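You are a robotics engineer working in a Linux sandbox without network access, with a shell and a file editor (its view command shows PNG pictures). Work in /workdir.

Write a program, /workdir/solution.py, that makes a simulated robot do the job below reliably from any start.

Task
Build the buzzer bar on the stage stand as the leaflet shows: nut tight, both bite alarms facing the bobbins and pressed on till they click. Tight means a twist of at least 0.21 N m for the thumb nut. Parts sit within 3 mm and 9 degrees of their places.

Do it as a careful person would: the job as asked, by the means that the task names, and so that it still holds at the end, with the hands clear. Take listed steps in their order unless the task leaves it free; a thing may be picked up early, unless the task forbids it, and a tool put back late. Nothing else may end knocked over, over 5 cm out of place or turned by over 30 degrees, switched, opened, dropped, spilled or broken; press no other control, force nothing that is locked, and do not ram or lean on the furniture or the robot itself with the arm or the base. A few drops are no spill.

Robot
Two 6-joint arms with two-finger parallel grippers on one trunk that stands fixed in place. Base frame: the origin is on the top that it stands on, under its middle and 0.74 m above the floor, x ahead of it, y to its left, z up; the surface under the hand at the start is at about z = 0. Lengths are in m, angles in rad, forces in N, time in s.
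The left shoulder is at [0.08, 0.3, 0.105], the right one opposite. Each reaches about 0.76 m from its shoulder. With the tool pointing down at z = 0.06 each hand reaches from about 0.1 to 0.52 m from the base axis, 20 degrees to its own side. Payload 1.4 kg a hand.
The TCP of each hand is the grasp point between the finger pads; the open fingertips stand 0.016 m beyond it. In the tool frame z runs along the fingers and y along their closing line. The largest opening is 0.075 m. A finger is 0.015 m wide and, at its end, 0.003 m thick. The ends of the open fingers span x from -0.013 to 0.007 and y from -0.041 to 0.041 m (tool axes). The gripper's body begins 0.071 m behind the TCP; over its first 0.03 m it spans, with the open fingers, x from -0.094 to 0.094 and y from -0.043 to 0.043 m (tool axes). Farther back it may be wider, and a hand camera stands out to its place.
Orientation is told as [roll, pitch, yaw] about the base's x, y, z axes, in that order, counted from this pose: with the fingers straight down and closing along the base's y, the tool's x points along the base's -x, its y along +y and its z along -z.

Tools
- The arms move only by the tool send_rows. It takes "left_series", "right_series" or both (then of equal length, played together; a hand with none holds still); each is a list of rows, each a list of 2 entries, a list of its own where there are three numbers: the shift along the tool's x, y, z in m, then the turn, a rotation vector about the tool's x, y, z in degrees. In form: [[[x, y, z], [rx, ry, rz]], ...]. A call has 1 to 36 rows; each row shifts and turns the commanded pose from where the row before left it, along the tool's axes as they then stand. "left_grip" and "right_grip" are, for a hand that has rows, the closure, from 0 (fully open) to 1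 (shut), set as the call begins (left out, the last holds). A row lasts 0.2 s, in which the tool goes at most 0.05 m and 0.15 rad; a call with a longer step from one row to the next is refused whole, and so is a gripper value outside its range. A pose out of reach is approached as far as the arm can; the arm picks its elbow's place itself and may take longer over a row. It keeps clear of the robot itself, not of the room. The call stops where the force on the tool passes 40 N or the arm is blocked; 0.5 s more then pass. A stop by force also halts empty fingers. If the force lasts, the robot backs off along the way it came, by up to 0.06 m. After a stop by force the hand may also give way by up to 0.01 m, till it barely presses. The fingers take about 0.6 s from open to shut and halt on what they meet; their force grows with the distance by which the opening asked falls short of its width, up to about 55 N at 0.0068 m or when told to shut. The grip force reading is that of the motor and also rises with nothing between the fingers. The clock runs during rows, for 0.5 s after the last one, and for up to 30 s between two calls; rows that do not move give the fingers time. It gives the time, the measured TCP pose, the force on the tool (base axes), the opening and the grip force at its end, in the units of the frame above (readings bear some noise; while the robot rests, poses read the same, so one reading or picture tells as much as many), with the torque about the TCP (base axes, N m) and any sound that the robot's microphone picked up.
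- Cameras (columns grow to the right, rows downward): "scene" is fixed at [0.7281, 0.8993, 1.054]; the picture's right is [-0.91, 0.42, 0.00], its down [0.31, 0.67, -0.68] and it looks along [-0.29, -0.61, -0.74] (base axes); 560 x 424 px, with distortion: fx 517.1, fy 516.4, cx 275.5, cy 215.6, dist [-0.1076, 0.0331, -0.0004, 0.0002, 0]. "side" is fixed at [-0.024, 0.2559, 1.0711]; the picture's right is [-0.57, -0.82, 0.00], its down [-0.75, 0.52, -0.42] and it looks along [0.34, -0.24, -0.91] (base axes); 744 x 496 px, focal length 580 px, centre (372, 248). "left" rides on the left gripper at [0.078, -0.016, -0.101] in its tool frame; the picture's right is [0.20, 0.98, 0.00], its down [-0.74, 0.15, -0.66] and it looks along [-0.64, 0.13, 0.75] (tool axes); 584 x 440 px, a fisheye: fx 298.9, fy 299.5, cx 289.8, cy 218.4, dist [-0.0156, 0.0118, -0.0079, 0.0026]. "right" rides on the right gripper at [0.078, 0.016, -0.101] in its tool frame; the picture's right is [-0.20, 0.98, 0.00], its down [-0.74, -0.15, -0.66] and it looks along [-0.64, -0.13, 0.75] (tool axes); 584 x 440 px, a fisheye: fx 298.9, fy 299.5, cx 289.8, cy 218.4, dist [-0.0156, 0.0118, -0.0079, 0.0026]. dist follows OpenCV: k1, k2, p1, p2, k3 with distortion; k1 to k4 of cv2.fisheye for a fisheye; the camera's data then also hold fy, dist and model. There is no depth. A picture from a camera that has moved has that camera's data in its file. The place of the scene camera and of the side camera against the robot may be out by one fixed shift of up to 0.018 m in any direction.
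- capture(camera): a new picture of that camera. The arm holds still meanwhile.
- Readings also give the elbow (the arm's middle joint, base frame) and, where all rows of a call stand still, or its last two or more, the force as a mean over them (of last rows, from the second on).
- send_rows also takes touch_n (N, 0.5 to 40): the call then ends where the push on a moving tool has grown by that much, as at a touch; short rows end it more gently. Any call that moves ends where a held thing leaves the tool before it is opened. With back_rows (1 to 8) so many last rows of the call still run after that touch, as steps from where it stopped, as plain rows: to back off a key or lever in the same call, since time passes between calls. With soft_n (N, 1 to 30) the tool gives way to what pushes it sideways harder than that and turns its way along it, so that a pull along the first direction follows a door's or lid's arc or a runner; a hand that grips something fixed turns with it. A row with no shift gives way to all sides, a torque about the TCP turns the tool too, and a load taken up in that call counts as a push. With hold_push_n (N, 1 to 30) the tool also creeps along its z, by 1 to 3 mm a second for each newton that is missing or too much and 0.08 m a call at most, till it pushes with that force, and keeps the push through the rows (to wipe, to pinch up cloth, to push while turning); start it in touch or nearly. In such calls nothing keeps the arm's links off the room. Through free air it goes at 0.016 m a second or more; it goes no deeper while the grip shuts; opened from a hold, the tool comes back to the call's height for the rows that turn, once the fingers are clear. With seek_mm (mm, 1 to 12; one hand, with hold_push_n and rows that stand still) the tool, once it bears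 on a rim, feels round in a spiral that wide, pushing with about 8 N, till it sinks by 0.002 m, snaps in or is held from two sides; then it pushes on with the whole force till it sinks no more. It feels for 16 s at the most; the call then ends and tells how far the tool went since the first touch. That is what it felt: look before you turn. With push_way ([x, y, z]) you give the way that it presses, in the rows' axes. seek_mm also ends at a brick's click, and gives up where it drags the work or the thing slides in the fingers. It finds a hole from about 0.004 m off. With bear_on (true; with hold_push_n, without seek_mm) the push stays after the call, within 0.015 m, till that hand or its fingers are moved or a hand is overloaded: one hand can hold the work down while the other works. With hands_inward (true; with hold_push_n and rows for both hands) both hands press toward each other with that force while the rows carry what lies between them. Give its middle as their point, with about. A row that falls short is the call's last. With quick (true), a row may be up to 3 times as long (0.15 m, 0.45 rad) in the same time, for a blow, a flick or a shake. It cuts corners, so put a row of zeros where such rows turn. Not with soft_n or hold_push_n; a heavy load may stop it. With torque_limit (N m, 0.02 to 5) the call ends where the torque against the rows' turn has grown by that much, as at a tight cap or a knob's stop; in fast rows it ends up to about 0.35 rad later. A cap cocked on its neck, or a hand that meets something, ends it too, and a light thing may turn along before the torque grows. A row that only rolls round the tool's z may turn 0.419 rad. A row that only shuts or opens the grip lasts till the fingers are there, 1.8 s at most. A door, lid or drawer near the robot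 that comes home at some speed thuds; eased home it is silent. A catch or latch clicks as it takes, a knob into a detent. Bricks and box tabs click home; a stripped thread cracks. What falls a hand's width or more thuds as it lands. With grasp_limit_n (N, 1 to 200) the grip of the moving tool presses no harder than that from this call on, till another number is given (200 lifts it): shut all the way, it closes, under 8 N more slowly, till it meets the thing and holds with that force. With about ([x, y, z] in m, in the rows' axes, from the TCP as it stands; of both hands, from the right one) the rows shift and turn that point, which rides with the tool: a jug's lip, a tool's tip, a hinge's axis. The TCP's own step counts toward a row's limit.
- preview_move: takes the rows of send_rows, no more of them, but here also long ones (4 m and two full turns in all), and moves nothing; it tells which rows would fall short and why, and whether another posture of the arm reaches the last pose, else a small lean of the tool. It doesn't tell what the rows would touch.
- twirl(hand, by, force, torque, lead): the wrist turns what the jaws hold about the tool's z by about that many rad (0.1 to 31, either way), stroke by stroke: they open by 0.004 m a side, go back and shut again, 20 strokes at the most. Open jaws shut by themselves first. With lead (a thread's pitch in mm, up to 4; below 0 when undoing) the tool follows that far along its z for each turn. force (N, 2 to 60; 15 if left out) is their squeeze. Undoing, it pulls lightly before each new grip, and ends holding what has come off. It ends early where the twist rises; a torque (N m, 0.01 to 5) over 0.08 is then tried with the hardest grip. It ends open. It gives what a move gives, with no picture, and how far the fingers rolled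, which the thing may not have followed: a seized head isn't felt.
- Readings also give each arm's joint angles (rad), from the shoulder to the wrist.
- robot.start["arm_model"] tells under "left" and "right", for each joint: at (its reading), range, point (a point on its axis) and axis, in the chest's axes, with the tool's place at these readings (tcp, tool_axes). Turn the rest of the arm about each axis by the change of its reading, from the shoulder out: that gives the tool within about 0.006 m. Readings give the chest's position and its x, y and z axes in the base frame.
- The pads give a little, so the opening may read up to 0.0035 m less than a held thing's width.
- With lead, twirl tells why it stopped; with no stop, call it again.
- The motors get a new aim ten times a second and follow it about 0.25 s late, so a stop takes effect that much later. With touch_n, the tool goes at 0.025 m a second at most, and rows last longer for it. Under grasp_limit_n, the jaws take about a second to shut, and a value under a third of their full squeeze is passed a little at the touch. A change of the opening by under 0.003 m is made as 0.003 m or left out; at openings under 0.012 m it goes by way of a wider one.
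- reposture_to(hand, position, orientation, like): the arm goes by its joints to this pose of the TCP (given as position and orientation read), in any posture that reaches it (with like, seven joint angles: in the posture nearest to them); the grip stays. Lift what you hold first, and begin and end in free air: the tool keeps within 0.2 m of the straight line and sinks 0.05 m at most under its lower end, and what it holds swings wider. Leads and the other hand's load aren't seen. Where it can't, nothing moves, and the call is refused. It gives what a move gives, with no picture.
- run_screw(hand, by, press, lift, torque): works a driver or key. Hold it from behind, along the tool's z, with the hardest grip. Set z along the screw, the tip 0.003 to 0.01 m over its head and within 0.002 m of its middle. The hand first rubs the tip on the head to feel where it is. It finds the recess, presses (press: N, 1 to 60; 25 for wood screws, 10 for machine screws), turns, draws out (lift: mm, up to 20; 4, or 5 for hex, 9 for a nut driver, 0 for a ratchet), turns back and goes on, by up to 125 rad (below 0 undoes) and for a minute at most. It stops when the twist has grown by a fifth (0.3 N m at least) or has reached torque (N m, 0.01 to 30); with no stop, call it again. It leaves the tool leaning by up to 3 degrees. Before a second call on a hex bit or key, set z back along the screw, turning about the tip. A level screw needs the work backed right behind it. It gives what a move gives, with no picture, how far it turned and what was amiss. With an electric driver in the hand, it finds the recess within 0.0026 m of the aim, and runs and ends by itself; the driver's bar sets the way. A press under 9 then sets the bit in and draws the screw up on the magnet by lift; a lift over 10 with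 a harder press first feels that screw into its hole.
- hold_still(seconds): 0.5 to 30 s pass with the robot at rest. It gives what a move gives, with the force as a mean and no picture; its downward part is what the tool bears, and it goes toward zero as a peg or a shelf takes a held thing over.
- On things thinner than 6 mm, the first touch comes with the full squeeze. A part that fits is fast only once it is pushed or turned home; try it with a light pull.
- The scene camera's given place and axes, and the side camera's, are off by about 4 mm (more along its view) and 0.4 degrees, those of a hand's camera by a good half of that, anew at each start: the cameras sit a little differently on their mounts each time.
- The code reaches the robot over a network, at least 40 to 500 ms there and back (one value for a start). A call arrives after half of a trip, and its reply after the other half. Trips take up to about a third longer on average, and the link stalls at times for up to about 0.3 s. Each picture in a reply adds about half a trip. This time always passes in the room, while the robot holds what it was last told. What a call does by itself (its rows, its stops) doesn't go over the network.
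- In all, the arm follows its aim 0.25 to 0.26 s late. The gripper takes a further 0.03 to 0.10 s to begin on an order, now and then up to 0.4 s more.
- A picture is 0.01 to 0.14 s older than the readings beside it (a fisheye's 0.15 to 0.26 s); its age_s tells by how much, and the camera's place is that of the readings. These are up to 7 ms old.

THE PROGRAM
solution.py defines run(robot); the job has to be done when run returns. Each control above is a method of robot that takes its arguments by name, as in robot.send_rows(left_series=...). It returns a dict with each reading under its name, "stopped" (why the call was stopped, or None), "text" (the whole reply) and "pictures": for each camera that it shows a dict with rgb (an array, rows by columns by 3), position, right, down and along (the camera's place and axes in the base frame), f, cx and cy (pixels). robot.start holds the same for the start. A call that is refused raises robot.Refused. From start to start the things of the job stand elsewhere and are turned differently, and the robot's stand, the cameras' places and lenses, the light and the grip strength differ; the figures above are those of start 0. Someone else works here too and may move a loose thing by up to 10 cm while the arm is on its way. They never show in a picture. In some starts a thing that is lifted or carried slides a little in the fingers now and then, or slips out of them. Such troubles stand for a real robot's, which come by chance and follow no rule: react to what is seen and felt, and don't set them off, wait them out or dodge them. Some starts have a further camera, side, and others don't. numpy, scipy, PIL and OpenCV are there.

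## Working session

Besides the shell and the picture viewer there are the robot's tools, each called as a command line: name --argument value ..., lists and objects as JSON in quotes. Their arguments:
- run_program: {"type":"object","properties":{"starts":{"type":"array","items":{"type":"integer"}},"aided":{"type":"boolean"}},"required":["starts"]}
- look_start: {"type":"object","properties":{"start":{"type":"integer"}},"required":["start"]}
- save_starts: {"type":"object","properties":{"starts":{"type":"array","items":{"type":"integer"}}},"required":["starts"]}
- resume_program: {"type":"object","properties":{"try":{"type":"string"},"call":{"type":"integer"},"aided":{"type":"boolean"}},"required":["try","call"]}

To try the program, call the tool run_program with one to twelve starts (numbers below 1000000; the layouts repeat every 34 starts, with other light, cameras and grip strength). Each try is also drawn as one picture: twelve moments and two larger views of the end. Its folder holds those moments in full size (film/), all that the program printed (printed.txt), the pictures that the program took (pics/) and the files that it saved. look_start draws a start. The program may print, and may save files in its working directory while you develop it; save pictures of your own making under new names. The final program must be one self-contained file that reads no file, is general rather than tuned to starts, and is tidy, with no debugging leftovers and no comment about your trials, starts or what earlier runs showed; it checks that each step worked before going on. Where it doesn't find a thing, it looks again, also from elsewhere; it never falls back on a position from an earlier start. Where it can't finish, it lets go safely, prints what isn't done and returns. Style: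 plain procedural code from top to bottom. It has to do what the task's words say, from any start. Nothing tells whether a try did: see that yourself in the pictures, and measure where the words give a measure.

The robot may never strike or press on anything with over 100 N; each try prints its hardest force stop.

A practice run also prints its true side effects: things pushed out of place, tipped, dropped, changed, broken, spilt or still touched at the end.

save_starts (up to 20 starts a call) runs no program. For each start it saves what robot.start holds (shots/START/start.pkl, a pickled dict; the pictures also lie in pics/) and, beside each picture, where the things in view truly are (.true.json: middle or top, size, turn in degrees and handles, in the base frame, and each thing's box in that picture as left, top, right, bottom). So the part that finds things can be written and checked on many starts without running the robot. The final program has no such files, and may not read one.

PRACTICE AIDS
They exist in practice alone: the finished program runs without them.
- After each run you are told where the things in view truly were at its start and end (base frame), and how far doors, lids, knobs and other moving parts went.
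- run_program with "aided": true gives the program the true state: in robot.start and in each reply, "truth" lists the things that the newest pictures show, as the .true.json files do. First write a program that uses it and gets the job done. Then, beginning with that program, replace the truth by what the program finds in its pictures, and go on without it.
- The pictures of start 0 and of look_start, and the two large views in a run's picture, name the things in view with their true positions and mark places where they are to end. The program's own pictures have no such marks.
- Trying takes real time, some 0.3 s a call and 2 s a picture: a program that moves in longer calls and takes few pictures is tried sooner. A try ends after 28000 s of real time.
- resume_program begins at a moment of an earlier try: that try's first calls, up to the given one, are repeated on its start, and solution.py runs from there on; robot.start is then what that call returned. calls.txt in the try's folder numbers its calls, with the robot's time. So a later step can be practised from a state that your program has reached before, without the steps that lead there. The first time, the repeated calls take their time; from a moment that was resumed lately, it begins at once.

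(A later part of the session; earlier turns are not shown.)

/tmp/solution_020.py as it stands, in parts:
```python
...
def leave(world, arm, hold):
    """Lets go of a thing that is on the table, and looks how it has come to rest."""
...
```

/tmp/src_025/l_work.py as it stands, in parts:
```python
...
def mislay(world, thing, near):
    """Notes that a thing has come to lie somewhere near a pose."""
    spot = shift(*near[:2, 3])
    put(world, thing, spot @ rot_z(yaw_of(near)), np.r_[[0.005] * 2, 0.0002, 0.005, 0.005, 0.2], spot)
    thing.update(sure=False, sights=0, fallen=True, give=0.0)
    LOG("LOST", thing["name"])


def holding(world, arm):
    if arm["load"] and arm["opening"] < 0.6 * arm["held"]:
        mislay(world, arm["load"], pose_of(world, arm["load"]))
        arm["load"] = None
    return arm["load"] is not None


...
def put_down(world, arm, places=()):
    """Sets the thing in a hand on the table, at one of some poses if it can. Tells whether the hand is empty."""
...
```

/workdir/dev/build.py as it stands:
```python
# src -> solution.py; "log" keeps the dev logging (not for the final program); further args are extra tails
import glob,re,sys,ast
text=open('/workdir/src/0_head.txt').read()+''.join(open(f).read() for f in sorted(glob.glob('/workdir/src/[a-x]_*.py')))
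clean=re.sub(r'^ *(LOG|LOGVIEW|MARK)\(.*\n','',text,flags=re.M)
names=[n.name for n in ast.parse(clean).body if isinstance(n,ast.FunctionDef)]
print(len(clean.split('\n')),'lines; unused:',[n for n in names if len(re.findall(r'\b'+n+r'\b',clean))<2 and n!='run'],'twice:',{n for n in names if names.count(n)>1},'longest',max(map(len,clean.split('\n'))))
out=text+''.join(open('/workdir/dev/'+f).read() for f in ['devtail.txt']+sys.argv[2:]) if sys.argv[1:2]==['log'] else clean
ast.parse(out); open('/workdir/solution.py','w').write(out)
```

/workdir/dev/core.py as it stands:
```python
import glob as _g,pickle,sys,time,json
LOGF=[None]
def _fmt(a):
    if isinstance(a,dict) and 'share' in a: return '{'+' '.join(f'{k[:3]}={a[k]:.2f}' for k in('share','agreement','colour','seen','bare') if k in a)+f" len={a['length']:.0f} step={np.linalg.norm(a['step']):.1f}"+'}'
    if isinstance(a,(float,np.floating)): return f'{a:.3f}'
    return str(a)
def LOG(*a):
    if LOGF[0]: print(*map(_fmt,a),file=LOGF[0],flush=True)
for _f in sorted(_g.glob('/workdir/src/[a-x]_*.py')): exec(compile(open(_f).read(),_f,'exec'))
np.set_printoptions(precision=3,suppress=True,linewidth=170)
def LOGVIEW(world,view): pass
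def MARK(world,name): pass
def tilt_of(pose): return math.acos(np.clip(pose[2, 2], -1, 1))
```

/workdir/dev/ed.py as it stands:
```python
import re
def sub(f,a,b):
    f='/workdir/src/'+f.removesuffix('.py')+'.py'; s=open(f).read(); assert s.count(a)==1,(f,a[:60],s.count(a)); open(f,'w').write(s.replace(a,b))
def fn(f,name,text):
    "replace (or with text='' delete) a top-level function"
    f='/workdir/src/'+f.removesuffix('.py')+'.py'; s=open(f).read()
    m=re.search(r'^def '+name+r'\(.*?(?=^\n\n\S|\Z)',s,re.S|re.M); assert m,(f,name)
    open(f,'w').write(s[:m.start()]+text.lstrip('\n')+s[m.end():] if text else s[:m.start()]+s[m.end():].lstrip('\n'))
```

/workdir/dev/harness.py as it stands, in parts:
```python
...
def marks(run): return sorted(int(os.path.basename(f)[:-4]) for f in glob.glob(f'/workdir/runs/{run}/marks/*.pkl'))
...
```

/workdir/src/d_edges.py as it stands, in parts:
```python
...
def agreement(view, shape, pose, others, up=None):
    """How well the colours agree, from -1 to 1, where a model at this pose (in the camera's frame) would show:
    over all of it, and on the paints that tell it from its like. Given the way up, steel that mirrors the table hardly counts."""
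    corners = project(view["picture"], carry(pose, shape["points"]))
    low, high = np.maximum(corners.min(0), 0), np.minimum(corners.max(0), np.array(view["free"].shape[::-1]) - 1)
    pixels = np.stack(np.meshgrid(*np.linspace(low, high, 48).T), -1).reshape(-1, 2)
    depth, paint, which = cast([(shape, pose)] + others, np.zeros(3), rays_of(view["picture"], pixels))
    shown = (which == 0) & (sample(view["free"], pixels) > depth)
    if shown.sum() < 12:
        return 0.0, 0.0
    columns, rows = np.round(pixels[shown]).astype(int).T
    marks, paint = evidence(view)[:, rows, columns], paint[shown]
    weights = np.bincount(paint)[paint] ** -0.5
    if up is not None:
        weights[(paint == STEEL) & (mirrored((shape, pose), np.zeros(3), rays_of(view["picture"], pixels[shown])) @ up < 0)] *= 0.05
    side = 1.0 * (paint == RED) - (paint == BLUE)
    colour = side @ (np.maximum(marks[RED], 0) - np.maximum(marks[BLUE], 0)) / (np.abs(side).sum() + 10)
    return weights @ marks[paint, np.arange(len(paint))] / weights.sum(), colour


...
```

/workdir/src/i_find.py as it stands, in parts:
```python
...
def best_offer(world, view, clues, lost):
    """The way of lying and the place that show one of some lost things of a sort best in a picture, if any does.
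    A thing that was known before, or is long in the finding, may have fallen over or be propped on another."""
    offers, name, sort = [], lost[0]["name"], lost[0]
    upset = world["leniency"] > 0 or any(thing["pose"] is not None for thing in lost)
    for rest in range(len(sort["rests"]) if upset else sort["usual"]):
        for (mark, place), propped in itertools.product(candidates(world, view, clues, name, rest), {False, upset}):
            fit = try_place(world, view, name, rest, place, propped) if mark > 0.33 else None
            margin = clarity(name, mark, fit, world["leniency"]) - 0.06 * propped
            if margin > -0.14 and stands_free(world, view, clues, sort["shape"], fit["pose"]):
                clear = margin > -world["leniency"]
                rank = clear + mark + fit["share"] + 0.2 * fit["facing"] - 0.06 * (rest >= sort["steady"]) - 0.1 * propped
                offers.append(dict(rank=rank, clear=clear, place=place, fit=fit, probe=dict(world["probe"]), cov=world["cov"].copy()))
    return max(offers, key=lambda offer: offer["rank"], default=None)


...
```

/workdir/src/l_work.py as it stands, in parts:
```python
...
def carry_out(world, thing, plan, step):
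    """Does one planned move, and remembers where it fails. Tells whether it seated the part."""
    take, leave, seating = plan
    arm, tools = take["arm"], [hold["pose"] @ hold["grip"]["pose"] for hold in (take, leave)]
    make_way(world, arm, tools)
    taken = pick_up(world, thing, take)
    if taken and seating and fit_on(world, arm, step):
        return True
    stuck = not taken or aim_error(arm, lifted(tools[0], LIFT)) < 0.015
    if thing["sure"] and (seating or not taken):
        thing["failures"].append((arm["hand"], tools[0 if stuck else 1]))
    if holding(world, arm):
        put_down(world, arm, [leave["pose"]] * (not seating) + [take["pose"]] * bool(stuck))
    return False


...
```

```bash
cd /workdir/dev; sed -n 1489,1712p ../runs/025_start157/log.txt | grep -E "look|bobbin|lined|lower|wiggle|SITS|HALT|ASKEW|watch|^go" | cut -c1-200 | head -120; python3 cu.py 025_start157 "red bobbin" 141 142 144 146 152 153 -n 280
```

```text
MARK step red bobbin 471 1005.300 look 137
go right 0.427
PICK red bobbin left 0.081 0.041 0.000 [-0.001  0.     0.02   0.     2.653  0.   ] [0.381 0.388 0.02 ]
go left 0.427
look 138 left
   seen red bobbin True 1.000 60.813 0.040 1.363 {sha=0.71 agr=0.76 col=0.92 see=1.00 bar=1.00 len=374 step=1.8}
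look 139 left
   seen red bobbin True 1.000 68.724 0.054 1.113 {sha=0.72 agr=0.72 col=0.92 see=1.00 bar=1.00 len=418 step=1.6}
look 140 left
   seen red bobbin True 0.605 73.255 0.050 2.036 {sha=0.72 agr=0.72 col=0.96 see=0.62 bar=1.00 len=274 step=1.1}
FIT red bobbin 0.305
go left 0.801
watch 0.108 0.625 0.841 0.277
go right 0.496
look 141 left
   seen blue bobbin True 1.000 32.907 0.015 0.575 {sha=0.69 agr=0.67 col=0.98 see=1.00 bar=1.00 len=199 step=0.6}
   seen red bobbin True 0.642 69.813 0.192 2.474 {sha=0.89 agr=0.52 col=0.97 see=0.63 bar=1.00 len=255 step=0.2}
look 142 right
   seen red bobbin True 0.309 31.291 0.046 1.251 {sha=0.79 agr=0.22 col=0.44 see=0.67 bar=0.99 len=136 step=4.6}
lined [ 0.908  3.038 23.137 -1.252 -1.253  4.901]
look 143 left
   seen blue bobbin True 1.000 34.189 0.012 0.534 {sha=0.69 agr=0.65 col=0.98 see=1.00 bar=1.00 len=207 step=0.8}
   seen red bobbin True 0.642 69.902 0.167 2.480 {sha=0.85 agr=0.64 col=0.97 see=0.66 bar=1.00 len=275 step=0.8}
look 144 right
   seen red bobbin True 0.235 26.393 -0.026 1.150 {sha=0.71 agr=0.26 col=0.42 see=0.64 bar=0.98 len=125 step=4.6}
lined [ 0.191  0.66  21.36   4.671  1.781  1.239]
MARK lined 489 1036.500 look 144
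lower 17.000 [-0.1   -0.093 16.478 -2.506  1.722  0.574] [1.4, -1.4, 2.7]
lower 13.000 [ 0.436  0.021 12.455 -2.855  0.811  0.366] [0.5, -1.2, 1.0]
lower 9.000 [ 0.586 -0.197  9.535 -2.886  0.86  -1.448] [2.4, -2.5, 5.2]
lower 5.000 [-0.407  0.396  8.235 -1.298  3.166  1.052] [-2.6, 2.8, 5.6]
wiggle [ 1.155  0.39   8.279 -3.943  5.489 44.659] [-5.7, 3.5, 4.5]
wiggle [-1.004  0.554  7.621 -1.262  9.136  8.553] [-6.3, -2.3, 8.1]
wiggle [ -2.727   0.209   7.677  -0.292   4.486 -36.081] [-5.2, -1.2, 9.4]
wiggle [ -1.668   1.304   7.2     8.077   1.552 -11.43 ] [-2.0, -1.1, 9.1]
wiggle [ 0.08   1.031  6.233  9.808 -2.136 40.898] [-1.6, 1.0, 2.3]
lower 1.233 [-1.685  1.092  5.275  7.254  2.942 14.148] [-7.6, -0.8, 11.5]
wiggle [-1.302  1.276  5.59   1.903  6.491 38.042] [-9.3, 3.1, 9.4]
wiggle [-2.466  1.288  5.525  5.418  7.298 11.985] [-6.6, -0.3, 12.0]
wiggle [ -5.137   1.097   5.565   4.928  12.356 -33.281] [-6.5, 0.0, 11.4]
wiggle [-3.954  1.888  5.535  6.705  8.25  -6.049] [-8.1, 4.3, 6.0]
wiggle [-1.422  1.878  4.593 15.87   6.597 41.14 ] [-0.3, 1.8, 2.0]
wiggle [-1.99   1.069  4.691 13.951 11.13  17.374] [0.2, -1.2, 6.4]
wiggle [ -5.708   0.867   4.208  14.971  26.363 -21.475] [-0.3, -1.7, 7.5]
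wiggle [-4.278  0.898  4.097  6.449 26.986  4.504] [-7.0, 4.0, 5.8]
look 145 left
   seen blue bobbin True 1.000 32.899 0.026 0.556 {sha=0.70 agr=0.67 col=0.98 see=1.00 bar=1.00 len=198 step=1.0}
   seen red bobbin True 0.642 69.824 0.220 3.499 {sha=0.89 agr=0.71 col=0.97 see=0.65 bar=1.00 len=267 step=0.4}
FIT red bobbin 0.255
go left 0.032
watch 0.082 0.458 0.943 0.270
go right 0.031
look 146 left
   seen red bobbin True 0.667 72.265 0.129 2.487 {sha=0.82 agr=0.58 col=0.97 see=0.63 bar=1.00 len=257 step=0.5}
look 147 right
   seen red bobbin True 0.210 27.397 -0.037 1.650 {sha=0.65 agr=0.61 col=0.60 see=0.28 bar=1.00 len=64 step=1.3}
lined [-0.289 -0.479 25.616 -6.972  5.874 -1.837]
look 148 left
   seen red bobbin True 0.704 72.647 0.145 2.510 {sha=0.82 agr=0.68 col=0.97 see=0.64 bar=1.00 len=263 step=0.9}
look 149 right
   vague red bobbin True 0.185 26.872 -0.250 1.273 {sha=0.44 agr=0.53 col=0.45 see=0.12 bar=1.00 len=28 step=0.3}
lined [-0.663 -0.126 21.672 -0.553 -2.625 -1.895]
MARK lined 517 1062.000 look 149
lower 17.000 [-0.265  0.395 17.127  1.563 -3.439 -3.868] [-1.8, 2.7, -1.2]
lower 13.000 [-0.18   0.059 12.721 -0.402 -3.449 -4.299] [0.5, -0.7, 1.2]
lower 9.000 [-0.107 -0.347  7.922 -0.448 -3.471 -4.623] [4.1, -2.6, 2.4]
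lower 5.000 [-0.154 -0.431  3.329 -0.443 -3.468 -4.895] [2.0, -1.3, 0.6]
lower 1.000 [-0.075 -0.428  0.532 -0.443 -3.466 -5.1  ] [-0.2, 0.8, 1.4]
lower -2.000 [ 0.049 -0.205 -1.134  1.426 -5.352 -2.181] [-0.3, 1.7, 3.9]
look 150 left
   seen red bobbin True 0.691 72.485 0.209 2.499 {sha=0.89 agr=0.66 col=0.97 see=0.55 bar=0.95 len=215 step=0.9}
SITS red bobbin True [-0.363  0.162 -1.179] [ 0.578 -0.39   0.147]
look 151 right
   seen red bobbin True 1.000 35.970 0.201 1.384 {sha=0.87 agr=0.94 col=0.83 see=1.00 bar=0.91 len=189 step=1.3}
SEATED red bobbin True [ 0.057 -0.034 -0.699] [-0.192  1.884 -0.001]
MARK step blue bobbin 527 1071.400 look 151
go left 0.220
PICK blue bobbin right 0.069 0.041 0.000 [ 0.001  0.     0.02  -0.    -2.775 -0.   ] [ 0.294 -0.12   0.02 ]
go right 0.941
HALT None ['row 1 (row 1: joint 4 at its end (1 is at the shoulder); short by 0.01 m and 0.035 rad)'] [2.6, 0.2, 1.4]
go right 0.480
PICK blue bobbin left 0.158 0.041 0.000 [ 0.001  0.     0.02  -0.    -2.653 -0.   ] [ 0.293 -0.119  0.019]
go left None
PICK blue bobbin right 0.130 0.033 0.000 [-0.002  0.     0.019  0.     2.286  0.   ] [ 0.294 -0.121  0.019]
go right 0.310
look 152 right
   seen blue bobbin True 1.000 60.952 0.062 0.891 {sha=0.74 agr=0.62 col=0.86 see=1.00 bar=1.00 len=379 step=1.6}
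   seen red bobbin True 1.000 24.234 -0.075 0.773 {sha=0.71 agr=0.45 col=-0.07 see=1.00 bar=0.87 len=123 step=1.9}
look 153 right
   seen blue bobbin True 1.000 64.863 0.024 0.964 {sha=0.73 agr=0.46 col=0.82 see=1.00 bar=1.00 len=412 step=1.4}
   seen red bobbin True 1.000 25.009 -0.068 0.653 {sha=0.76 agr=0.55 col=-0.13 see=1.00 bar=0.90 len=135 step=0.7}
look 154 right
   seen blue bobbin True 0.691 66.978 -0.193 1.990 {sha=0.57 agr=0.06 col=0.42 see=0.72 bar=1.00 len=289 step=2.2}
FIT blue bobbin 0.246
go right 0.174
watch 0.614 0.958 0.999 0.235
go left 0.374
look 155 right
```

View /workdir/pics/a.png

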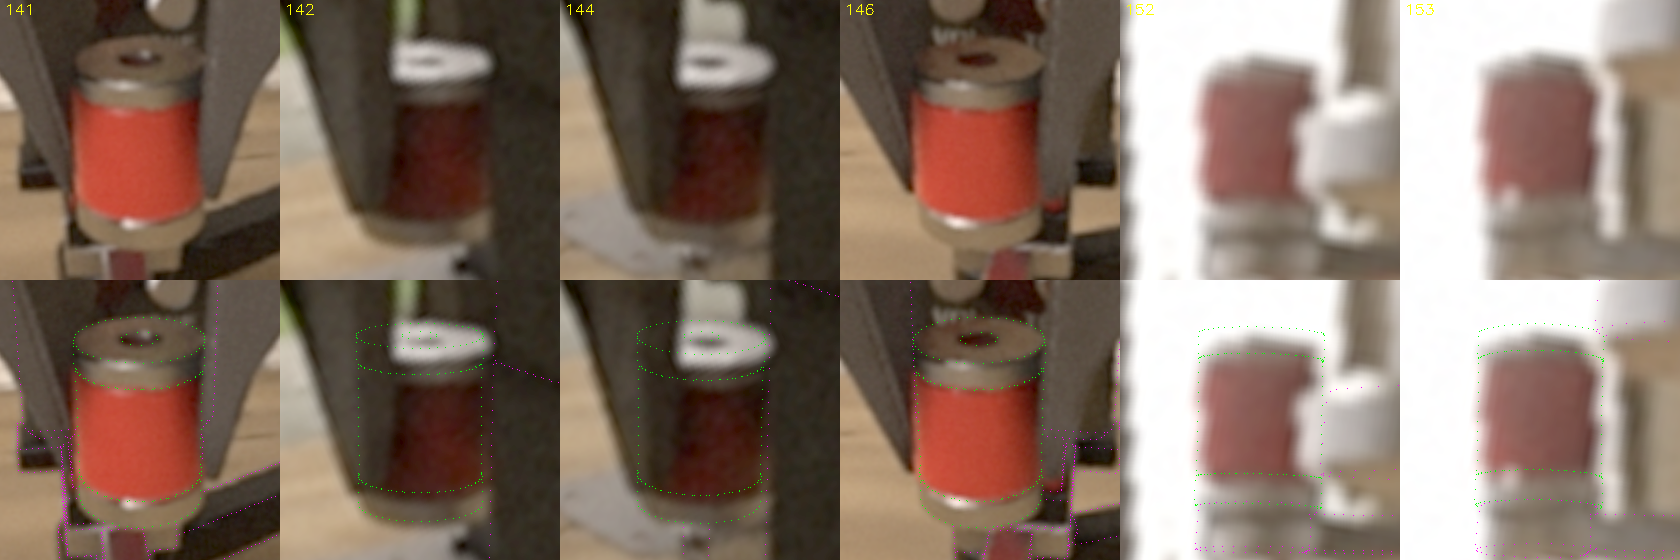

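```bash
cd /workdir/dev; python3 - <<'EOF'
from ed import *
sub('d_edges','''    over all of it, and on the paints that tell it from its like. Given the way up, steel that mirrors the table hardly counts."""''',
'''    over all of it, and on the paints that tell it from its like, of which a mere sliver never speaks against it.
    Given the way up, steel that mirrors the table hardly counts."""''')
sub('d_edges','''    return weights @ marks[paint, np.arange(len(paint))] / weights.sum(), colour
''','''    colour = colour if np.abs(side).sum() > 60 else max(colour, 0.0)
    return weights @ marks[paint, np.arange(len(paint))] / weights.sum(), colour
''')
sub('i_find','''    upset = world["leniency"] > 0 or any(thing["pose"] is not None for thing in lost)
    for rest in range(len(sort["rests"]) if upset else sort["usual"]):
''','''    upset = world["leniency"] > 0 or any(thing["pose"] is not None for thing in lost)
    fell = any(thing["fallen"] for thing in lost)
    for rest in range(len(sort["rests"]) if upset else sort["usual"]):
        rarity = 0.06 * (rest >= sort["steady"]) + 0.1 * (rest >= sort["usual"] and not fell)
''')
sub('i_find','''                rank = clear + mark + fit["share"] + 0.2 * fit["facing"] - 0.06 * (rest >= sort["steady"]) - 0.1 * propped
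''','''                rank = clear + mark + fit["share"] + 0.2 * fit["facing"] - 0.002 * fit["step"] @ fit["step"] - rarity - 0.1 * propped
''')
sub('l_work','''    """Does one planned move, and remembers where it fails. Tells whether it seated the part."""''',
'''    """Does one planned move, and remembers where it fails. Tells whether it seated the part.
    A fallen part that will not be taken may lie otherwise than thought, and is then looked for afresh."""''')
sub('l_work','''    if thing["sure"] and (seating or not taken):
        thing["failures"].append((arm["hand"], tools[0 if stuck else 1]))
    if holding(world, arm):
        put_down(world, arm, [leave["pose"]] * (not seating) + [take["pose"]] * bool(stuck))
''','''    if not taken or (seating and thing["sure"]):
        thing["failures"].append((arm["hand"], tools[0 if stuck else 1]))
    if holding(world, arm):
        put_down(world, arm, [leave["pose"]] * (not seating) + [take["pose"]] * bool(stuck))
    elif not taken and thing["fallen"] and len(thing["failures"]) % 3 == 0:
        mislay(world, thing, thing["pose"])
''')
EOF
grep -n "give" ../src/*.py | grep -v '"""' | cut -c1-170
```

```text
../src/e_world.py:17:    things = [dict(KINDS[name], name=name, holder=None, seat=None, last=0, failures=[], fallen=False, give=0.0,
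../src/j_grips.py:138:        others["pads"] -= thing["give"]
../src/j_grips.py:164:    hemmed = [(other["shape"], other["pose"], 0.08) for other in loose_parts(world) if other["give"] and other is not thing]
../src/j_grips.py:207:        others["pads"] -= thing["give"] / 2
../src/l_work.py:35:    thing.update(sure=False, sights=0, fallen=True, give=0.0)
../src/l_work.py:144:    thing.update(sights=thing["sights"] if just_seen(world, thing) else 0, give=0.0)
../src/l_work.py:411:        thing["give"] = min(thing["give"] + 0.002, 0.006)
../src/l_work.py:465:    if thing["give"] > 0.003 and (at_seat or not rake(world, thing)) and near:
```

```bash
cd /workdir; python3 dev/build.py log; cd dev; (timeout 400 python3 dry.py 1 > /tmp/d1.txt 2>&1 &); timeout 400 python3 dry.py 2 > /tmp/d2.txt 2>&1; sleep 15; tail -3 /tmp/d1.txt /tmp/d2.txt; rm -rf /tmp/src_026; cp -r /workdir/src /tmp/src_026
```

```text
2524 lines; unused: [] twice: set() longest 147
tail: option used in invalid context -- 3
```

```bash
tail -n 3 /tmp/d1.txt; tail -n 3 /tmp/d2.txt
```

```text
1 99s rows 1348 picks 12 noroute 0 noplan 0 failed [] watch [0.6  0.24 0.3  0.3  0.17 0.11 0.32 0.3  0.15 0.17]
2 90s rows 1703 picks 16 noroute 1 noplan 0 failed [] watch [0.37 0.41 0.37 0.36 0.24 0.3  0.5  0.63 0.2  0.05]
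```

run_program --starts '[136,137,138,139,140,141,142,143,144,145,146,147]'

```text
start 136: the program ran to its end; ended at 1006 s after 523 calls; force stops 0; side effects: none; picture: runs/026_start136/film.png
truly, at the start (base frame, m): buzzer bar middle [0.167, 0.053, 0.022], turned 3.0 degrees; bobbin arm middle [0.501, 0.375, 0.014], turned 7.0 degrees; snag ears middle [0.338, 0.198, 0.06], turned 47.0 degrees; red bobbin middle [0.495, 0.116, 0.014], turned -162.0 degrees; bobbin arm middle [0.193, -0.104, 0.014], turned -167.0 degrees; snag ears middle [0.269, -0.192, 0.06], turned 121.0 degrees; blue bobbin middle [0.435, 0.01, 0.014], turned 64.0 degrees; thumb nut middle [0.36, -0.207, 0.006], turned -91.0 degrees; red bite alarm middle [0.204, 0.213, 0.016], turned -63.0 degrees; blue bite alarm middle [0.447, -0.116, 0.016], turned -9.0 degrees; peg block middle [0.39, -0.29, 0.012], turned -90.0 degrees; peg block middle [0.39, 0.29, 0.012], turned -90.0 degrees; leaflet middle [0.695, -0.126, 0.133], turned -88.0 degrees
truly, at the end (base frame, m): buzzer bar middle [0.355, 0.0, 0.084], turned -90.0 degrees; bobbin arm middle [0.312, 0.084, 0.09], turned -89.0 degrees; snag ears middle [0.348, 0.084, 0.145], turned -89.0 degrees; red bobbin middle [0.282, 0.083, 0.096], turned -135.0 degrees; bobbin arm middle [0.313, -0.084, 0.09], turned -92.0 degrees; snag ears middle [0.349, -0.086, 0.145], turned -92.0 degrees; blue bobbin middle [0.282, -0.083, 0.096], turned 148.0 degrees; thumb nut middle [0.37, 0.0, 0.082], turned -103.0 degrees; red bite alarm middle [0.337, 0.084, 0.136], turned -91.0 degrees; blue bite alarm middle [0.338, -0.086, 0.136], turned -90.0 degrees; peg block middle [0.39, -0.29, 0.012], turned -90.0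 degrees; peg block middle [0.39, 0.29, 0.012], turned -90.0 degrees
The buzzer bar is built.

start 137: the program ran to its end; ended at 1008 s after 514 calls; force stops 0; side effects: none; picture: runs/026_start137/film.png
truly, at the start (base frame, m): buzzer bar middle [0.254, 0.027, 0.022], turned -50.0 degrees; bobbin arm middle [0.104, 0.12, 0.014], turned -116.0 degrees; snag ears middle [0.526, 0.221, 0.06], turned -100.0 degrees; red bobbin middle [0.302, 0.367, 0.014], turned 26.0 degrees; bobbin arm middle [0.433, -0.064, 0.014], turned -50.0 degrees; snag ears middle [0.498, -0.208, 0.06], turned -90.0 degrees; blue bobbin middle [0.202, -0.141, 0.014], turned -6.0 degrees; thumb nut middle [0.504, 0.015, 0.006], turned -162.0 degrees; red bite alarm middle [0.395, 0.075, 0.017], turned 23.0 degrees; blue bite alarm middle [0.22, -0.197, 0.016], turned 24.0 degrees; peg block middle [0.39, -0.29, 0.012], turned -90.0 degrees; peg block middle [0.39, 0.29, 0.012], turned -90.0 degrees; leaflet middle [0.661, -0.079, 0.133], turned -86.0 degrees
truly, at the end (base frame, m): buzzer bar middle [0.355, 0.0, 0.084], turned -90.0 degrees; bobbin arm middle [0.312, 0.085, 0.09], turned -90.0 degrees; snag ears middle [0.348, 0.085, 0.145], turned -90.0 degrees; red bobbin middle [0.281, 0.085, 0.096], turned -51.0 degrees; bobbin arm middle [0.313, -0.084, 0.09], turned -91.0 degrees; snag ears middle [0.349, -0.085, 0.145], turned -91.0 degrees; blue bobbin middle [0.282, -0.084, 0.096], turned -1.0 degrees; thumb nut middle [0.37, 0.0, 0.082], turned -96.0 degrees; red bite alarm middle [0.338, 0.085, 0.136], turned -90.0 degrees; blue bite alarm middle [0.338, -0.085, 0.136], turned -91.0 degrees; peg block middle [0.39, -0.29, 0.012], turned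 -90.0 degrees; peg block middle [0.39, 0.29, 0.012], turned -90.0 degrees
The buzzer bar is built.

start 138: the program ran to its end; ended at 937 s after 516 calls; force stops 0; side effects: none; picture: runs/026_start138/film.png
truly, at the start (base frame, m): buzzer bar middle [0.232, 0.079, 0.022], turned -79.0 degrees; bobbin arm middle [0.604, 0.492, 0.014], turned 4.0 degrees; snag ears middle [0.446, 0.186, 0.06], turned 152.0 degrees; red bobbin middle [0.186, 0.344, 0.014], turned -126.0 degrees; bobbin arm middle [0.516, 0.104, 0.014], turned -16.0 degrees; snag ears middle [0.123, 0.202, 0.06], turned 143.0 degrees; blue bobbin middle [0.083, 0.049, 0.014], turned -87.0 degrees; thumb nut middle [0.263, -0.109, 0.006], turned 25.0 degrees; red bite alarm middle [0.317, 0.329, 0.016], turned 55.0 degrees; blue bite alarm middle [0.225, -0.117, 0.016], turned 35.0 degrees; peg block middle [0.552, 0.354, 0.012], turned -135.0 degrees; peg block middle [0.141, -0.057, 0.012], turned -135.0 degrees; leaflet middle [0.553, -0.088, 0.133], turned -138.0 degrees
truly, at the end (base frame, m): buzzer bar middle [0.321, 0.173, 0.084], turned -134.0 degrees; bobbin arm middle [0.351, 0.263, 0.09], turned -135.0 degrees; snag ears middle [0.376, 0.238, 0.145], turned -135.0 degrees; red bobbin middle [0.329, 0.285, 0.096], turned -85.0 degrees; bobbin arm middle [0.232, 0.142, 0.09], turned -135.0 degrees; snag ears middle [0.257, 0.117, 0.145], turned -135.0 degrees; blue bobbin middle [0.21, 0.164, 0.096], turned 16.0 degrees; thumb nut middle [0.332, 0.163, 0.082], turned 78.0 degrees; red bite alarm middle [0.369, 0.246, 0.136], turned -135.0 degrees; blue bite alarm middle [0.25, 0.124, 0.136], turned -135.0 degrees; peg block middle [0.141, -0.057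, 0.012], turned -135.0 degrees; leaflet middle [0.553, -0.088, 0.133], turned -138.0 degrees; peg block middle [0.552, 0.354, 0.012], turned -135.0 degrees
The buzzer bar is built.

start 139: the program ran to its end; ended at 959 s after 474 calls; force stops 0; side effects: none; picture: runs/026_start139/film.png
truly, at the start (base frame, m): buzzer bar middle [0.323, 0.147, 0.022], turned 49.0 degrees; bobbin arm middle [0.387, 0.326, 0.014], turned -19.0 degrees; snag ears middle [0.465, 0.243, 0.06], turned -7.0 degrees; red bobbin middle [0.416, 0.042, 0.014], turned 17.0 degrees; bobbin arm middle [0.255, -0.141, 0.014], turned -155.0 degrees; snag ears middle [0.081, -0.044, 0.06], turned -57.0 degrees; blue bobbin middle [0.303, -0.089, 0.014], turned -163.0 degrees; thumb nut middle [0.237, 0.242, 0.006], turned -97.0 degrees; red bite alarm middle [0.585, 0.084, 0.016], turned -147.0 degrees; blue bite alarm middle [0.234, 0.005, 0.017], turned -92.0 degrees; leaflet middle [0.543, -0.237, 0.133], turned -136.0 degrees; peg block middle [0.141, -0.198, 0.012], turned -135.0 degrees; peg block middle [0.623, 0.13, 0.012], turned -144.0 degrees
truly, at the end (base frame, m): buzzer bar middle [0.321, 0.032, 0.084], turned -135.0 degrees; bobbin arm middle [0.352, 0.122, 0.09], turned -136.0 degrees; snag ears middle [0.376, 0.096, 0.145], turned -136.0 degrees; red bobbin middle [0.33, 0.144, 0.096], turned 91.0 degrees; bobbin arm middle [0.232, 0.001, 0.09], turned -135.0 degrees; snag ears middle [0.256, -0.024, 0.145], turned -135.0 degrees; blue bobbin middle [0.21, 0.023, 0.096], turned -62.0 degrees; thumb nut middle [0.332, 0.021, 0.082], turned 149.0 degrees; red bite alarm middle [0.369, 0.104, 0.136], turned -135.0 degrees; blue bite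 alarm middle [0.249, -0.017, 0.136], turned -136.0 degrees; peg block middle [0.141, -0.198, 0.012], turned -135.0 degrees; leaflet middle [0.543, -0.237, 0.133], turned -136.0 degrees
The buzzer bar is built.

start 140: the program ran to its end; ended at 888 s after 463 calls; force stops 0; side effects: none; picture: runs/026_start140/film.png
truly, at the start (base frame, m): buzzer bar middle [0.195, -0.164, 0.022], turned -6.0 degrees; bobbin arm middle [0.39, 0.058, 0.014], turned -14.0 degrees; snag ears middle [0.236, 0.195, 0.06], turned -58.0 degrees; red bobbin middle [0.383, -0.211, 0.014], turned -163.0 degrees; bobbin arm middle [0.455, -0.049, 0.014], turned 19.0 degrees; snag ears middle [0.248, -0.325, 0.06], turned 104.0 degrees; blue bobbin middle [0.318, -0.378, 0.014], turned -78.0 degrees; thumb nut middle [0.527, -0.098, 0.006], turned -153.0 degrees; red bite alarm middle [0.377, 0.277, 0.016], turned 71.0 degrees; blue bite alarm middle [0.409, -0.38, 0.026], turned -166.0 degrees; peg block middle [0.405, -0.335, 0.012], turned -100.0 degrees; peg block middle [0.39, 0.19, 0.012], turned -90.0 degrees; leaflet middle [0.695, -0.056, 0.133], turned -94.0 degrees
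truly, at the end (base frame, m): buzzer bar middle [0.355, -0.1, 0.084], turned -90.0 degrees; bobbin arm middle [0.313, -0.015, 0.09], turned -89.0 degrees; snag ears middle [0.349, -0.015, 0.145], turned -90.0 degrees; red bobbin middle [0.282, -0.016, 0.096], turned 146.0 degrees; bobbin arm middle [0.313, -0.185, 0.09], turned -90.0 degrees; snag ears middle [0.348, -0.185, 0.145], turned -90.0 degrees; blue bobbin middle [0.282, -0.184, 0.096], turned -128.0 degrees; thumb nut middle [0.37, -0.1, 0.082], turned 166.0 degrees; red bite alarm middle [0.338, -0.015, 0.136], turned -91.0 degrees; blue bite alarm middle [0.337, -0.185, 0.136], turned -90.0 degrees; peg block middle [0.39, 0.19, 0.012], turned -90.0 degrees; peg block middle [0.405, -0.335, 0.012], turned -100.0 degrees
The buzzer bar is built.

start 141: the program ran to its end; ended at 1219 s after 599 calls; force stops 0; side effects: none; picture: runs/026_start141/film.png
truly, at the start (base frame, m): buzzer bar middle [0.197, 0.106, 0.022], turned -63.0 degrees; bobbin arm middle [0.168, 0.302, 0.014], turned -134.0 degrees; snag ears middle [0.253, 0.383, 0.06], turned -166.0 degrees; red bobbin middle [0.177, 0.469, 0.014], turned -34.0 degrees; bobbin arm middle [0.475, 0.094, 0.014], turned 87.0 degrees; snag ears middle [0.386, 0.124, 0.06], turned 128.0 degrees; blue bobbin middle [0.415, 0.258, 0.014], turned 128.0 degrees; thumb nut middle [0.448, 0.39, 0.006], turned 74.0 degrees; red bite alarm middle [0.202, 0.522, 0.016], turned 118.0 degrees; blue bite alarm middle [0.389, 0.21, 0.016], turned -124.0 degrees; leaflet middle [0.659, 0.2, 0.133], turned -92.0 degrees; peg block middle [0.34, 0.54, 0.012], turned -90.0 degrees; peg block middle [0.34, -0.04, 0.012], turned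 -90.0 degrees
truly, at the end (base frame, m): buzzer bar middle [0.305, 0.25, 0.084], turned -91.0 degrees; bobbin arm middle [0.265, 0.337, 0.09], turned -92.0 degrees; snag ears middle [0.3, 0.335, 0.145], turned -91.0 degrees; red bobbin middle [0.234, 0.338, 0.096], turned 34.0 degrees; bobbin arm middle [0.261, 0.166, 0.09], turned -92.0 degrees; snag ears middle [0.295, 0.165, 0.145], turned -92.0 degrees; blue bobbin middle [0.23, 0.167, 0.096], turned -165.0 degrees; thumb nut middle [0.32, 0.25, 0.082], turned 61.0 degrees; red bite alarm middle [0.29, 0.336, 0.136], turned -91.0 degrees; blue bite alarm middle [0.286, 0.166, 0.136], turned -92.0 degrees; peg block middle [0.337, -0.038, 0.012], turned -90.0 degrees; peg block middle [0.34, 0.54, 0.012], turned -90.0 degrees
The buzzer bar is built.

start 142: the program ran to its end; ended at 972 s after 464 calls; force stops 0; side effects: none; picture: runs/026_start142/film.png
truly, at the start (base frame, m): buzzer bar middle [0.372, 0.249, 0.022], turned 48.0 degrees; bobbin arm middle [0.222, 0.167, 0.014], turned 143.0 degrees; snag ears middle [0.519, 0.162, 0.06], turned -101.0 degrees; red bobbin middle [0.493, 0.364, 0.014], turned -135.0 degrees; bobbin arm middle [0.447, 0.097, 0.014], turned -76.0 degrees; snag ears middle [0.089, 0.084, 0.06], turned 106.0 degrees; blue bobbin middle [0.322, 0.062, 0.014], turned 138.0 degrees; thumb nut middle [0.391, -0.05, 0.006], turned -128.0 degrees; red bite alarm middle [0.602, 0.204, 0.016], turned -146.0 degrees; blue bite alarm middle [0.141, 0.181, 0.016], turned 139.0 degrees; peg block middle [0.212, -0.057, 0.012], turned -135.0 degrees; peg block middle [0.622, 0.354, 0.012], turned -135.0 degrees; leaflet middle [0.577, -0.11, 0.133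], turned -141.0 degrees
truly, at the end (base frame, m): buzzer bar middle [0.392, 0.173, 0.084], turned -135.0 degrees; bobbin arm middle [0.302, 0.143, 0.09], turned -135.0 degrees; snag ears middle [0.448, 0.237, 0.145], turned -135.0 degrees; red bobbin middle [0.401, 0.284, 0.097], turned -173.0 degrees; bobbin arm middle [0.423, 0.263, 0.09], turned -135.0 degrees; snag ears middle [0.327, 0.118, 0.145], turned -135.0 degrees; blue bobbin middle [0.281, 0.165, 0.096], turned 169.0 degrees; thumb nut middle [0.403, 0.163, 0.082], turned -133.0 degrees; red bite alarm middle [0.441, 0.245, 0.136], turned -135.0 degrees; blue bite alarm middle [0.32, 0.125, 0.136], turned -136.0 degrees; peg block middle [0.212, -0.057, 0.012], turned -135.0 degrees; leaflet middle [0.577, -0.11, 0.133], turned -141.0 degrees
The buzzer bar is built.

start 143: the program crashed; ended at 879 s after 437 calls; force stops 1, the hardest at 50 N; side effects: none; picture: runs/026_start143/film.png
truly, at the start (base frame, m): buzzer bar middle [0.271, 0.318, 0.022], turned -98.0 degrees; bobbin arm middle [0.507, 0.055, 0.014], turned 159.0 degrees; snag ears middle [0.414, 0.022, 0.06], turned 159.0 degrees; red bobbin middle [0.629, 0.385, 0.014], turned 176.0 degrees; bobbin arm middle [0.086, 0.158, 0.014], turned 34.0 degrees; snag ears middle [0.25, -0.291, 0.06], turned -58.0 degrees; blue bobbin middle [0.411, 0.248, 0.014], turned 166.0 degrees; thumb nut middle [0.405, -0.104, 0.006], turned -154.0 degrees; red bite alarm middle [0.601, 0.198, 0.016], turned -5.0 degrees; blue bite alarm middle [0.011, -0.134, 0.016], turned 96.0 degrees; peg block middle [0.552, 0.283, 0.012], turned -135.0 degrees; leaflet middle [0.567, -0.175, 0.133], turned -134.0 degrees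; peg block middle [0.096, -0.135, 0.012], turned -136.0 degrees
truly, at the end (base frame, m): buzzer bar middle [0.322, 0.103, 0.084], turned -135.0 degrees; bobbin arm middle [0.352, 0.192, 0.09], turned -135.0 degrees; snag ears middle [0.381, 0.164, 0.144], turned -135.0 degrees; red bobbin middle [0.629, 0.385, 0.014], turned 176.0 degrees; bobbin arm middle [0.232, 0.072, 0.09], turned -135.0 degrees; snag ears middle [0.261, 0.043, 0.144], turned -135.0 degrees; blue bobbin middle [0.411, 0.248, 0.014], turned 166.0 degrees; thumb nut middle [0.332, 0.092, 0.082], turned -14.0 degrees; red bite alarm middle [0.652, 0.219, 0.021], turned -115.0 degrees; blue bite alarm middle [0.011, -0.134, 0.016], turned 96.0 degrees; peg block middle [0.552, 0.283, 0.012], turned -135.0 degrees; peg block middle [0.096, -0.135, 0.012], turned -136.0 degrees; leaflet middle [0.567, -0.175, 0.133], turned -134.0 degrees
Traceback (most recent call last):
  File "solution.py", line 2596, in run
    faulthandler.dump_traceback_later(4200,exit=True); LOGF[0]=open('log.txt','w'); _run(Counted(robot)); LOG('END cpu',time.process_time())
                                                                                    ~~~~^^^^^^^^^^^^^^^^
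  File "solution.py", line 2554, in run
    undone = build(world)
  File "solution.py", line 2529, in build
    if not do_step(world, step, steps):
           ~~~~~~~^^^^^^^^^^^^^^^^^^^^
  File "solution.py", line 2592, in do_step
    world['steps']=steps; MARK(world,'step '+step['part']['name']); done=_do_step(world,step,steps)
                                                                         ~~~~~~~~^^^^^^^^^^^^^^^^^^
  File "solution.py", line 2497, in do_step
    unblock(world, thing, step, steps)
    ~~~~~~~^^^^^^^^^^^^^^^^^^^^^^^^^^^
  File "solution.py", line 2440, in unblock
    if thing["give"] > 0.003 and (at_seat or not rake(world, thing)) and near:
                                                 ~~~~^^^^^^^^^^^^^^
  File "solution.py", line 2124, in rake
    stroke, was = plan_rake(world, thing), thing["pose"]
                  ~~~~~~~~~^^^^^^^^^^^^^^
  File "solution.py", line 1918, in plan_rake
    some = some[gaps(shape, slid[some].reshape(-1, 4, 4), others).reshape(-1, 6).min(1) > 0]
                ~~~~^^^^^^^^^^^^^^^^^^^^^^^^^^^^^^^^^^^^^^^^^^^^^
  File "solution.py", line 962, in gaps
    apart = functools.reduce(np.maximum, heights).reshape(len(poses), -1, len(walls))
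ValueError: cannot reshape array of size 0 into shape (0,newaxis,75)

start 144: the program ran to its end; ended at 1205 s after 625 calls; force stops 0; side effects: none; picture: runs/026_start144/film.png
truly, at the start (base frame, m): buzzer bar middle [0.405, 0.05, 0.022], turned -128.0 degrees; bobbin arm middle [0.177, 0.355, 0.014], turned -149.0 degrees; snag ears middle [0.39, 0.246, 0.06], turned 175.0 degrees; red bobbin middle [0.379, 0.141, 0.014], turned -77.0 degrees; bobbin arm middle [0.148, 0.196, 0.014], turned -73.0 degrees; snag ears middle [0.08, 0.1, 0.06], turned -83.0 degrees; blue bobbin middle [0.231, -0.079, 0.014], turned -132.0 degrees; thumb nut middle [0.29, -0.073, 0.006], turned -29.0 degrees; red bite alarm middle [0.323, 0.402, 0.016], turned 22.0 degrees; blue bite alarm middle [0.219, 0.075, 0.024], turned -162.0 degrees; peg block middle [0.481, 0.283, 0.012], turned -135.0 degrees; leaflet middle [0.513, -0.105, 0.133], turned -139.0 degrees; peg block middle [0.071, -0.127, 0.012], turned -135.0 degrees
truly, at the end (base frame, m): buzzer bar middle [0.251, 0.102, 0.084], turned -135.0 degrees; bobbin arm middle [0.281, 0.192, 0.09], turned -135.0 degrees; snag ears middle [0.306, 0.167, 0.145], turned -135.0 degrees; red bobbin middle [0.259, 0.214, 0.096], turned 122.0 degrees; bobbin arm middle [0.16, 0.072, 0.09], turned -134.0 degrees; snag ears middle [0.186, 0.046, 0.145], turned -138.0 degrees; blue bobbin middle [0.139, 0.094, 0.096], turned -15.0 degrees; thumb nut middle [0.262, 0.092, 0.082], turned -18.0 degrees; red bite alarm middle [0.299, 0.174, 0.136], turned -135.0 degrees; blue bite alarm middle [0.179, 0.054, 0.136], turned -136.0 degrees; peg block middle [0.071, -0.127, 0.012], turned -135.0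 degrees; leaflet middle [0.489, -0.094, 0.133], turned -146.0 degrees; peg block middle [0.481, 0.283, 0.012], turned -135.0 degrees
The buzzer bar is built.

start 145: the program ran to its end; ended at 1038 s after 551 calls; force stops 0; side effects: none; picture: runs/026_start145/film.png
truly, at the start (base frame, m): buzzer bar middle [0.324, 0.161, 0.022], turned -45.0 degrees; bobbin arm middle [0.457, 0.174, 0.014], turned 69.0 degrees; snag ears middle [0.679, 0.161, 0.06], turned -126.0 degrees; red bobbin middle [0.267, 0.07, 0.014], turned 42.0 degrees; bobbin arm middle [0.115, -0.095, 0.014], turned 9.0 degrees; snag ears middle [0.243, -0.127, 0.06], turned 77.0 degrees; blue bobbin middle [0.139, 0.182, 0.014], turned -157.0 degrees; thumb nut middle [0.47, 0.071, 0.006], turned -150.0 degrees; red bite alarm middle [0.568, 0.085, 0.016], turned 172.0 degrees; blue bite alarm middle [0.187, 0.034, 0.016], turned 97.0 degrees; peg block middle [0.141, -0.198, 0.012], turned -135.0 degrees; leaflet middle [0.508, -0.237, 0.133], turned -143.0 degrees; peg block middle [0.552, 0.212, 0.012], turned -135.0 degrees
truly, at the end (base frame, m): buzzer bar middle [0.322, 0.032, 0.084], turned -136.0 degrees; bobbin arm middle [0.353, 0.121, 0.09], turned -135.0 degrees; snag ears middle [0.378, 0.096, 0.145], turned -135.0 degrees; red bobbin middle [0.331, 0.143, 0.096], turned 34.0 degrees; bobbin arm middle [0.231, 0.003, 0.09], turned -136.0 degrees; snag ears middle [0.257, -0.023, 0.145], turned -136.0 degrees; blue bobbin middle [0.21, 0.025, 0.096], turned 12.0 degrees; thumb nut middle [0.332, 0.021, 0.082], turned -152.0 degrees; red bite alarm middle [0.37, 0.104, 0.136], turned -136.0 degrees; blue bite alarm middle [0.249, -0.015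, 0.136], turned -136.0 degrees; peg block middle [0.141, -0.198, 0.012], turned -135.0 degrees; leaflet middle [0.508, -0.237, 0.133], turned -143.0 degrees; peg block middle [0.552, 0.212, 0.012], turned -135.0 degrees
The buzzer bar is built.

start 146: the program ran to its end; ended at 993 s after 506 calls; force stops 0; side effects: none; picture: runs/026_start146/film.png
truly, at the start (base frame, m): buzzer bar middle [0.552, 0.04, 0.022], turned -154.0 degrees; bobbin arm middle [0.48, 0.144, 0.014], turned -161.0 degrees; snag ears middle [0.498, 0.327, 0.06], turned -157.0 degrees; red bobbin middle [0.369, 0.154, 0.014], turned 162.0 degrees; bobbin arm middle [0.271, 0.018, 0.014], turned -91.0 degrees; snag ears middle [0.224, 0.14, 0.06], turned 62.0 degrees; blue bobbin middle [0.43, -0.1, 0.014], turned 51.0 degrees; thumb nut middle [0.326, 0.236, 0.006], turned -161.0 degrees; red bite alarm middle [0.374, 0.331, 0.016], turned 42.0 degrees; blue bite alarm middle [0.29, -0.224, 0.016], turned 97.0 degrees; peg block middle [0.314, -0.161, 0.012], turned -98.0 degrees; peg block middle [0.622, 0.283, 0.012], turned -135.0 degrees; leaflet middle [0.681, -0.097, 0.133], turned -137.0 degrees
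truly, at the end (base frame, m): buzzer bar middle [0.392, 0.103, 0.084], turned -135.0 degrees; bobbin arm middle [0.423, 0.193, 0.09], turned -136.0 degrees; snag ears middle [0.448, 0.167, 0.145], turned -136.0 degrees; red bobbin middle [0.402, 0.215, 0.096], turned 138.0 degrees; bobbin arm middle [0.302, 0.073, 0.09], turned -136.0 degrees; snag ears middle [0.327, 0.048, 0.145], turned -135.0 degrees; blue bobbin middle [0.281, 0.095, 0.096], turned 40.0 degrees; thumb nut middle [0.403, 0.092, 0.082], turned 153.0 degrees; red bite alarm middle [0.441, 0.175, 0.136], turned -135.0 degrees; blue bite alarm middle [0.32, 0.055, 0.136], turned -136.0 degrees; peg block middle [0.314, -0.161, 0.012], turned -98.0 degrees
The buzzer bar is built.

start 147: the program ran to its end; ended at 1811 s after 633 calls; force stops 0; side effects: none; picture: runs/026_start147/film.png
truly, at the start (base frame, m): buzzer bar middle [0.218, -0.062, 0.022], turned 1.0 degrees; bobbin arm middle [0.312, 0.386, 0.014], turned 34.0 degrees; snag ears middle [0.455, 0.073, 0.06], turned 0.0 degrees; red bobbin middle [0.251, 0.002, 0.014], turned 86.0 degrees; bobbin arm middle [0.632, -0.17, 0.014], turned -172.0 degrees; snag ears middle [0.482, -0.38, 0.06], turned -119.0 degrees; blue bobbin middle [0.138, 0.09, 0.014], turned 88.0 degrees; thumb nut middle [0.399, -0.107, 0.006], turned 64.0 degrees; red bite alarm middle [0.437, 0.207, 0.016], turned 31.0 degrees; blue bite alarm middle [0.179, -0.202, 0.016], turned 173.0 degrees; peg block middle [0.39, 0.29, 0.012], turned -90.0 degrees; peg block middle [0.39, -0.29, 0.012], turned -90.0 degrees; leaflet middle [0.664, 0.133, 0.133], turned -77.0 degrees
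truly, at the end (base frame, m): buzzer bar middle [0.355, 0.0, 0.084], turned -90.0 degrees; bobbin arm middle [0.312, 0.386, 0.014], turned 34.0 degrees; snag ears middle [0.455, 0.073, 0.06], turned 0.0 degrees; red bobbin middle [0.251, 0.002, 0.014], turned 86.0 degrees; bobbin arm middle [0.632, -0.17, 0.014], turned -172.0 degrees; snag ears middle [0.482, -0.38, 0.06], turned -119.0 degrees; blue bobbin middle [0.138, 0.09, 0.014], turned 88.0 degrees; thumb nut middle [0.37, 0.0, 0.082], turned 68.0 degrees; red bite alarm middle [0.437, 0.207, 0.016], turned 31.0 degrees; blue bite alarm middle [0.179, -0.202, 0.016], turned 173.0 degrees; peg block middle [0.39, 0.29, 0.012], turned -90.0 degrees; peg block middle [0.39, -0.29, 0.012], turned -90.0 degrees
Not done: arm; arm; ears; ears; red alarm; blue alarm; red bobbin; blue bobbin
```

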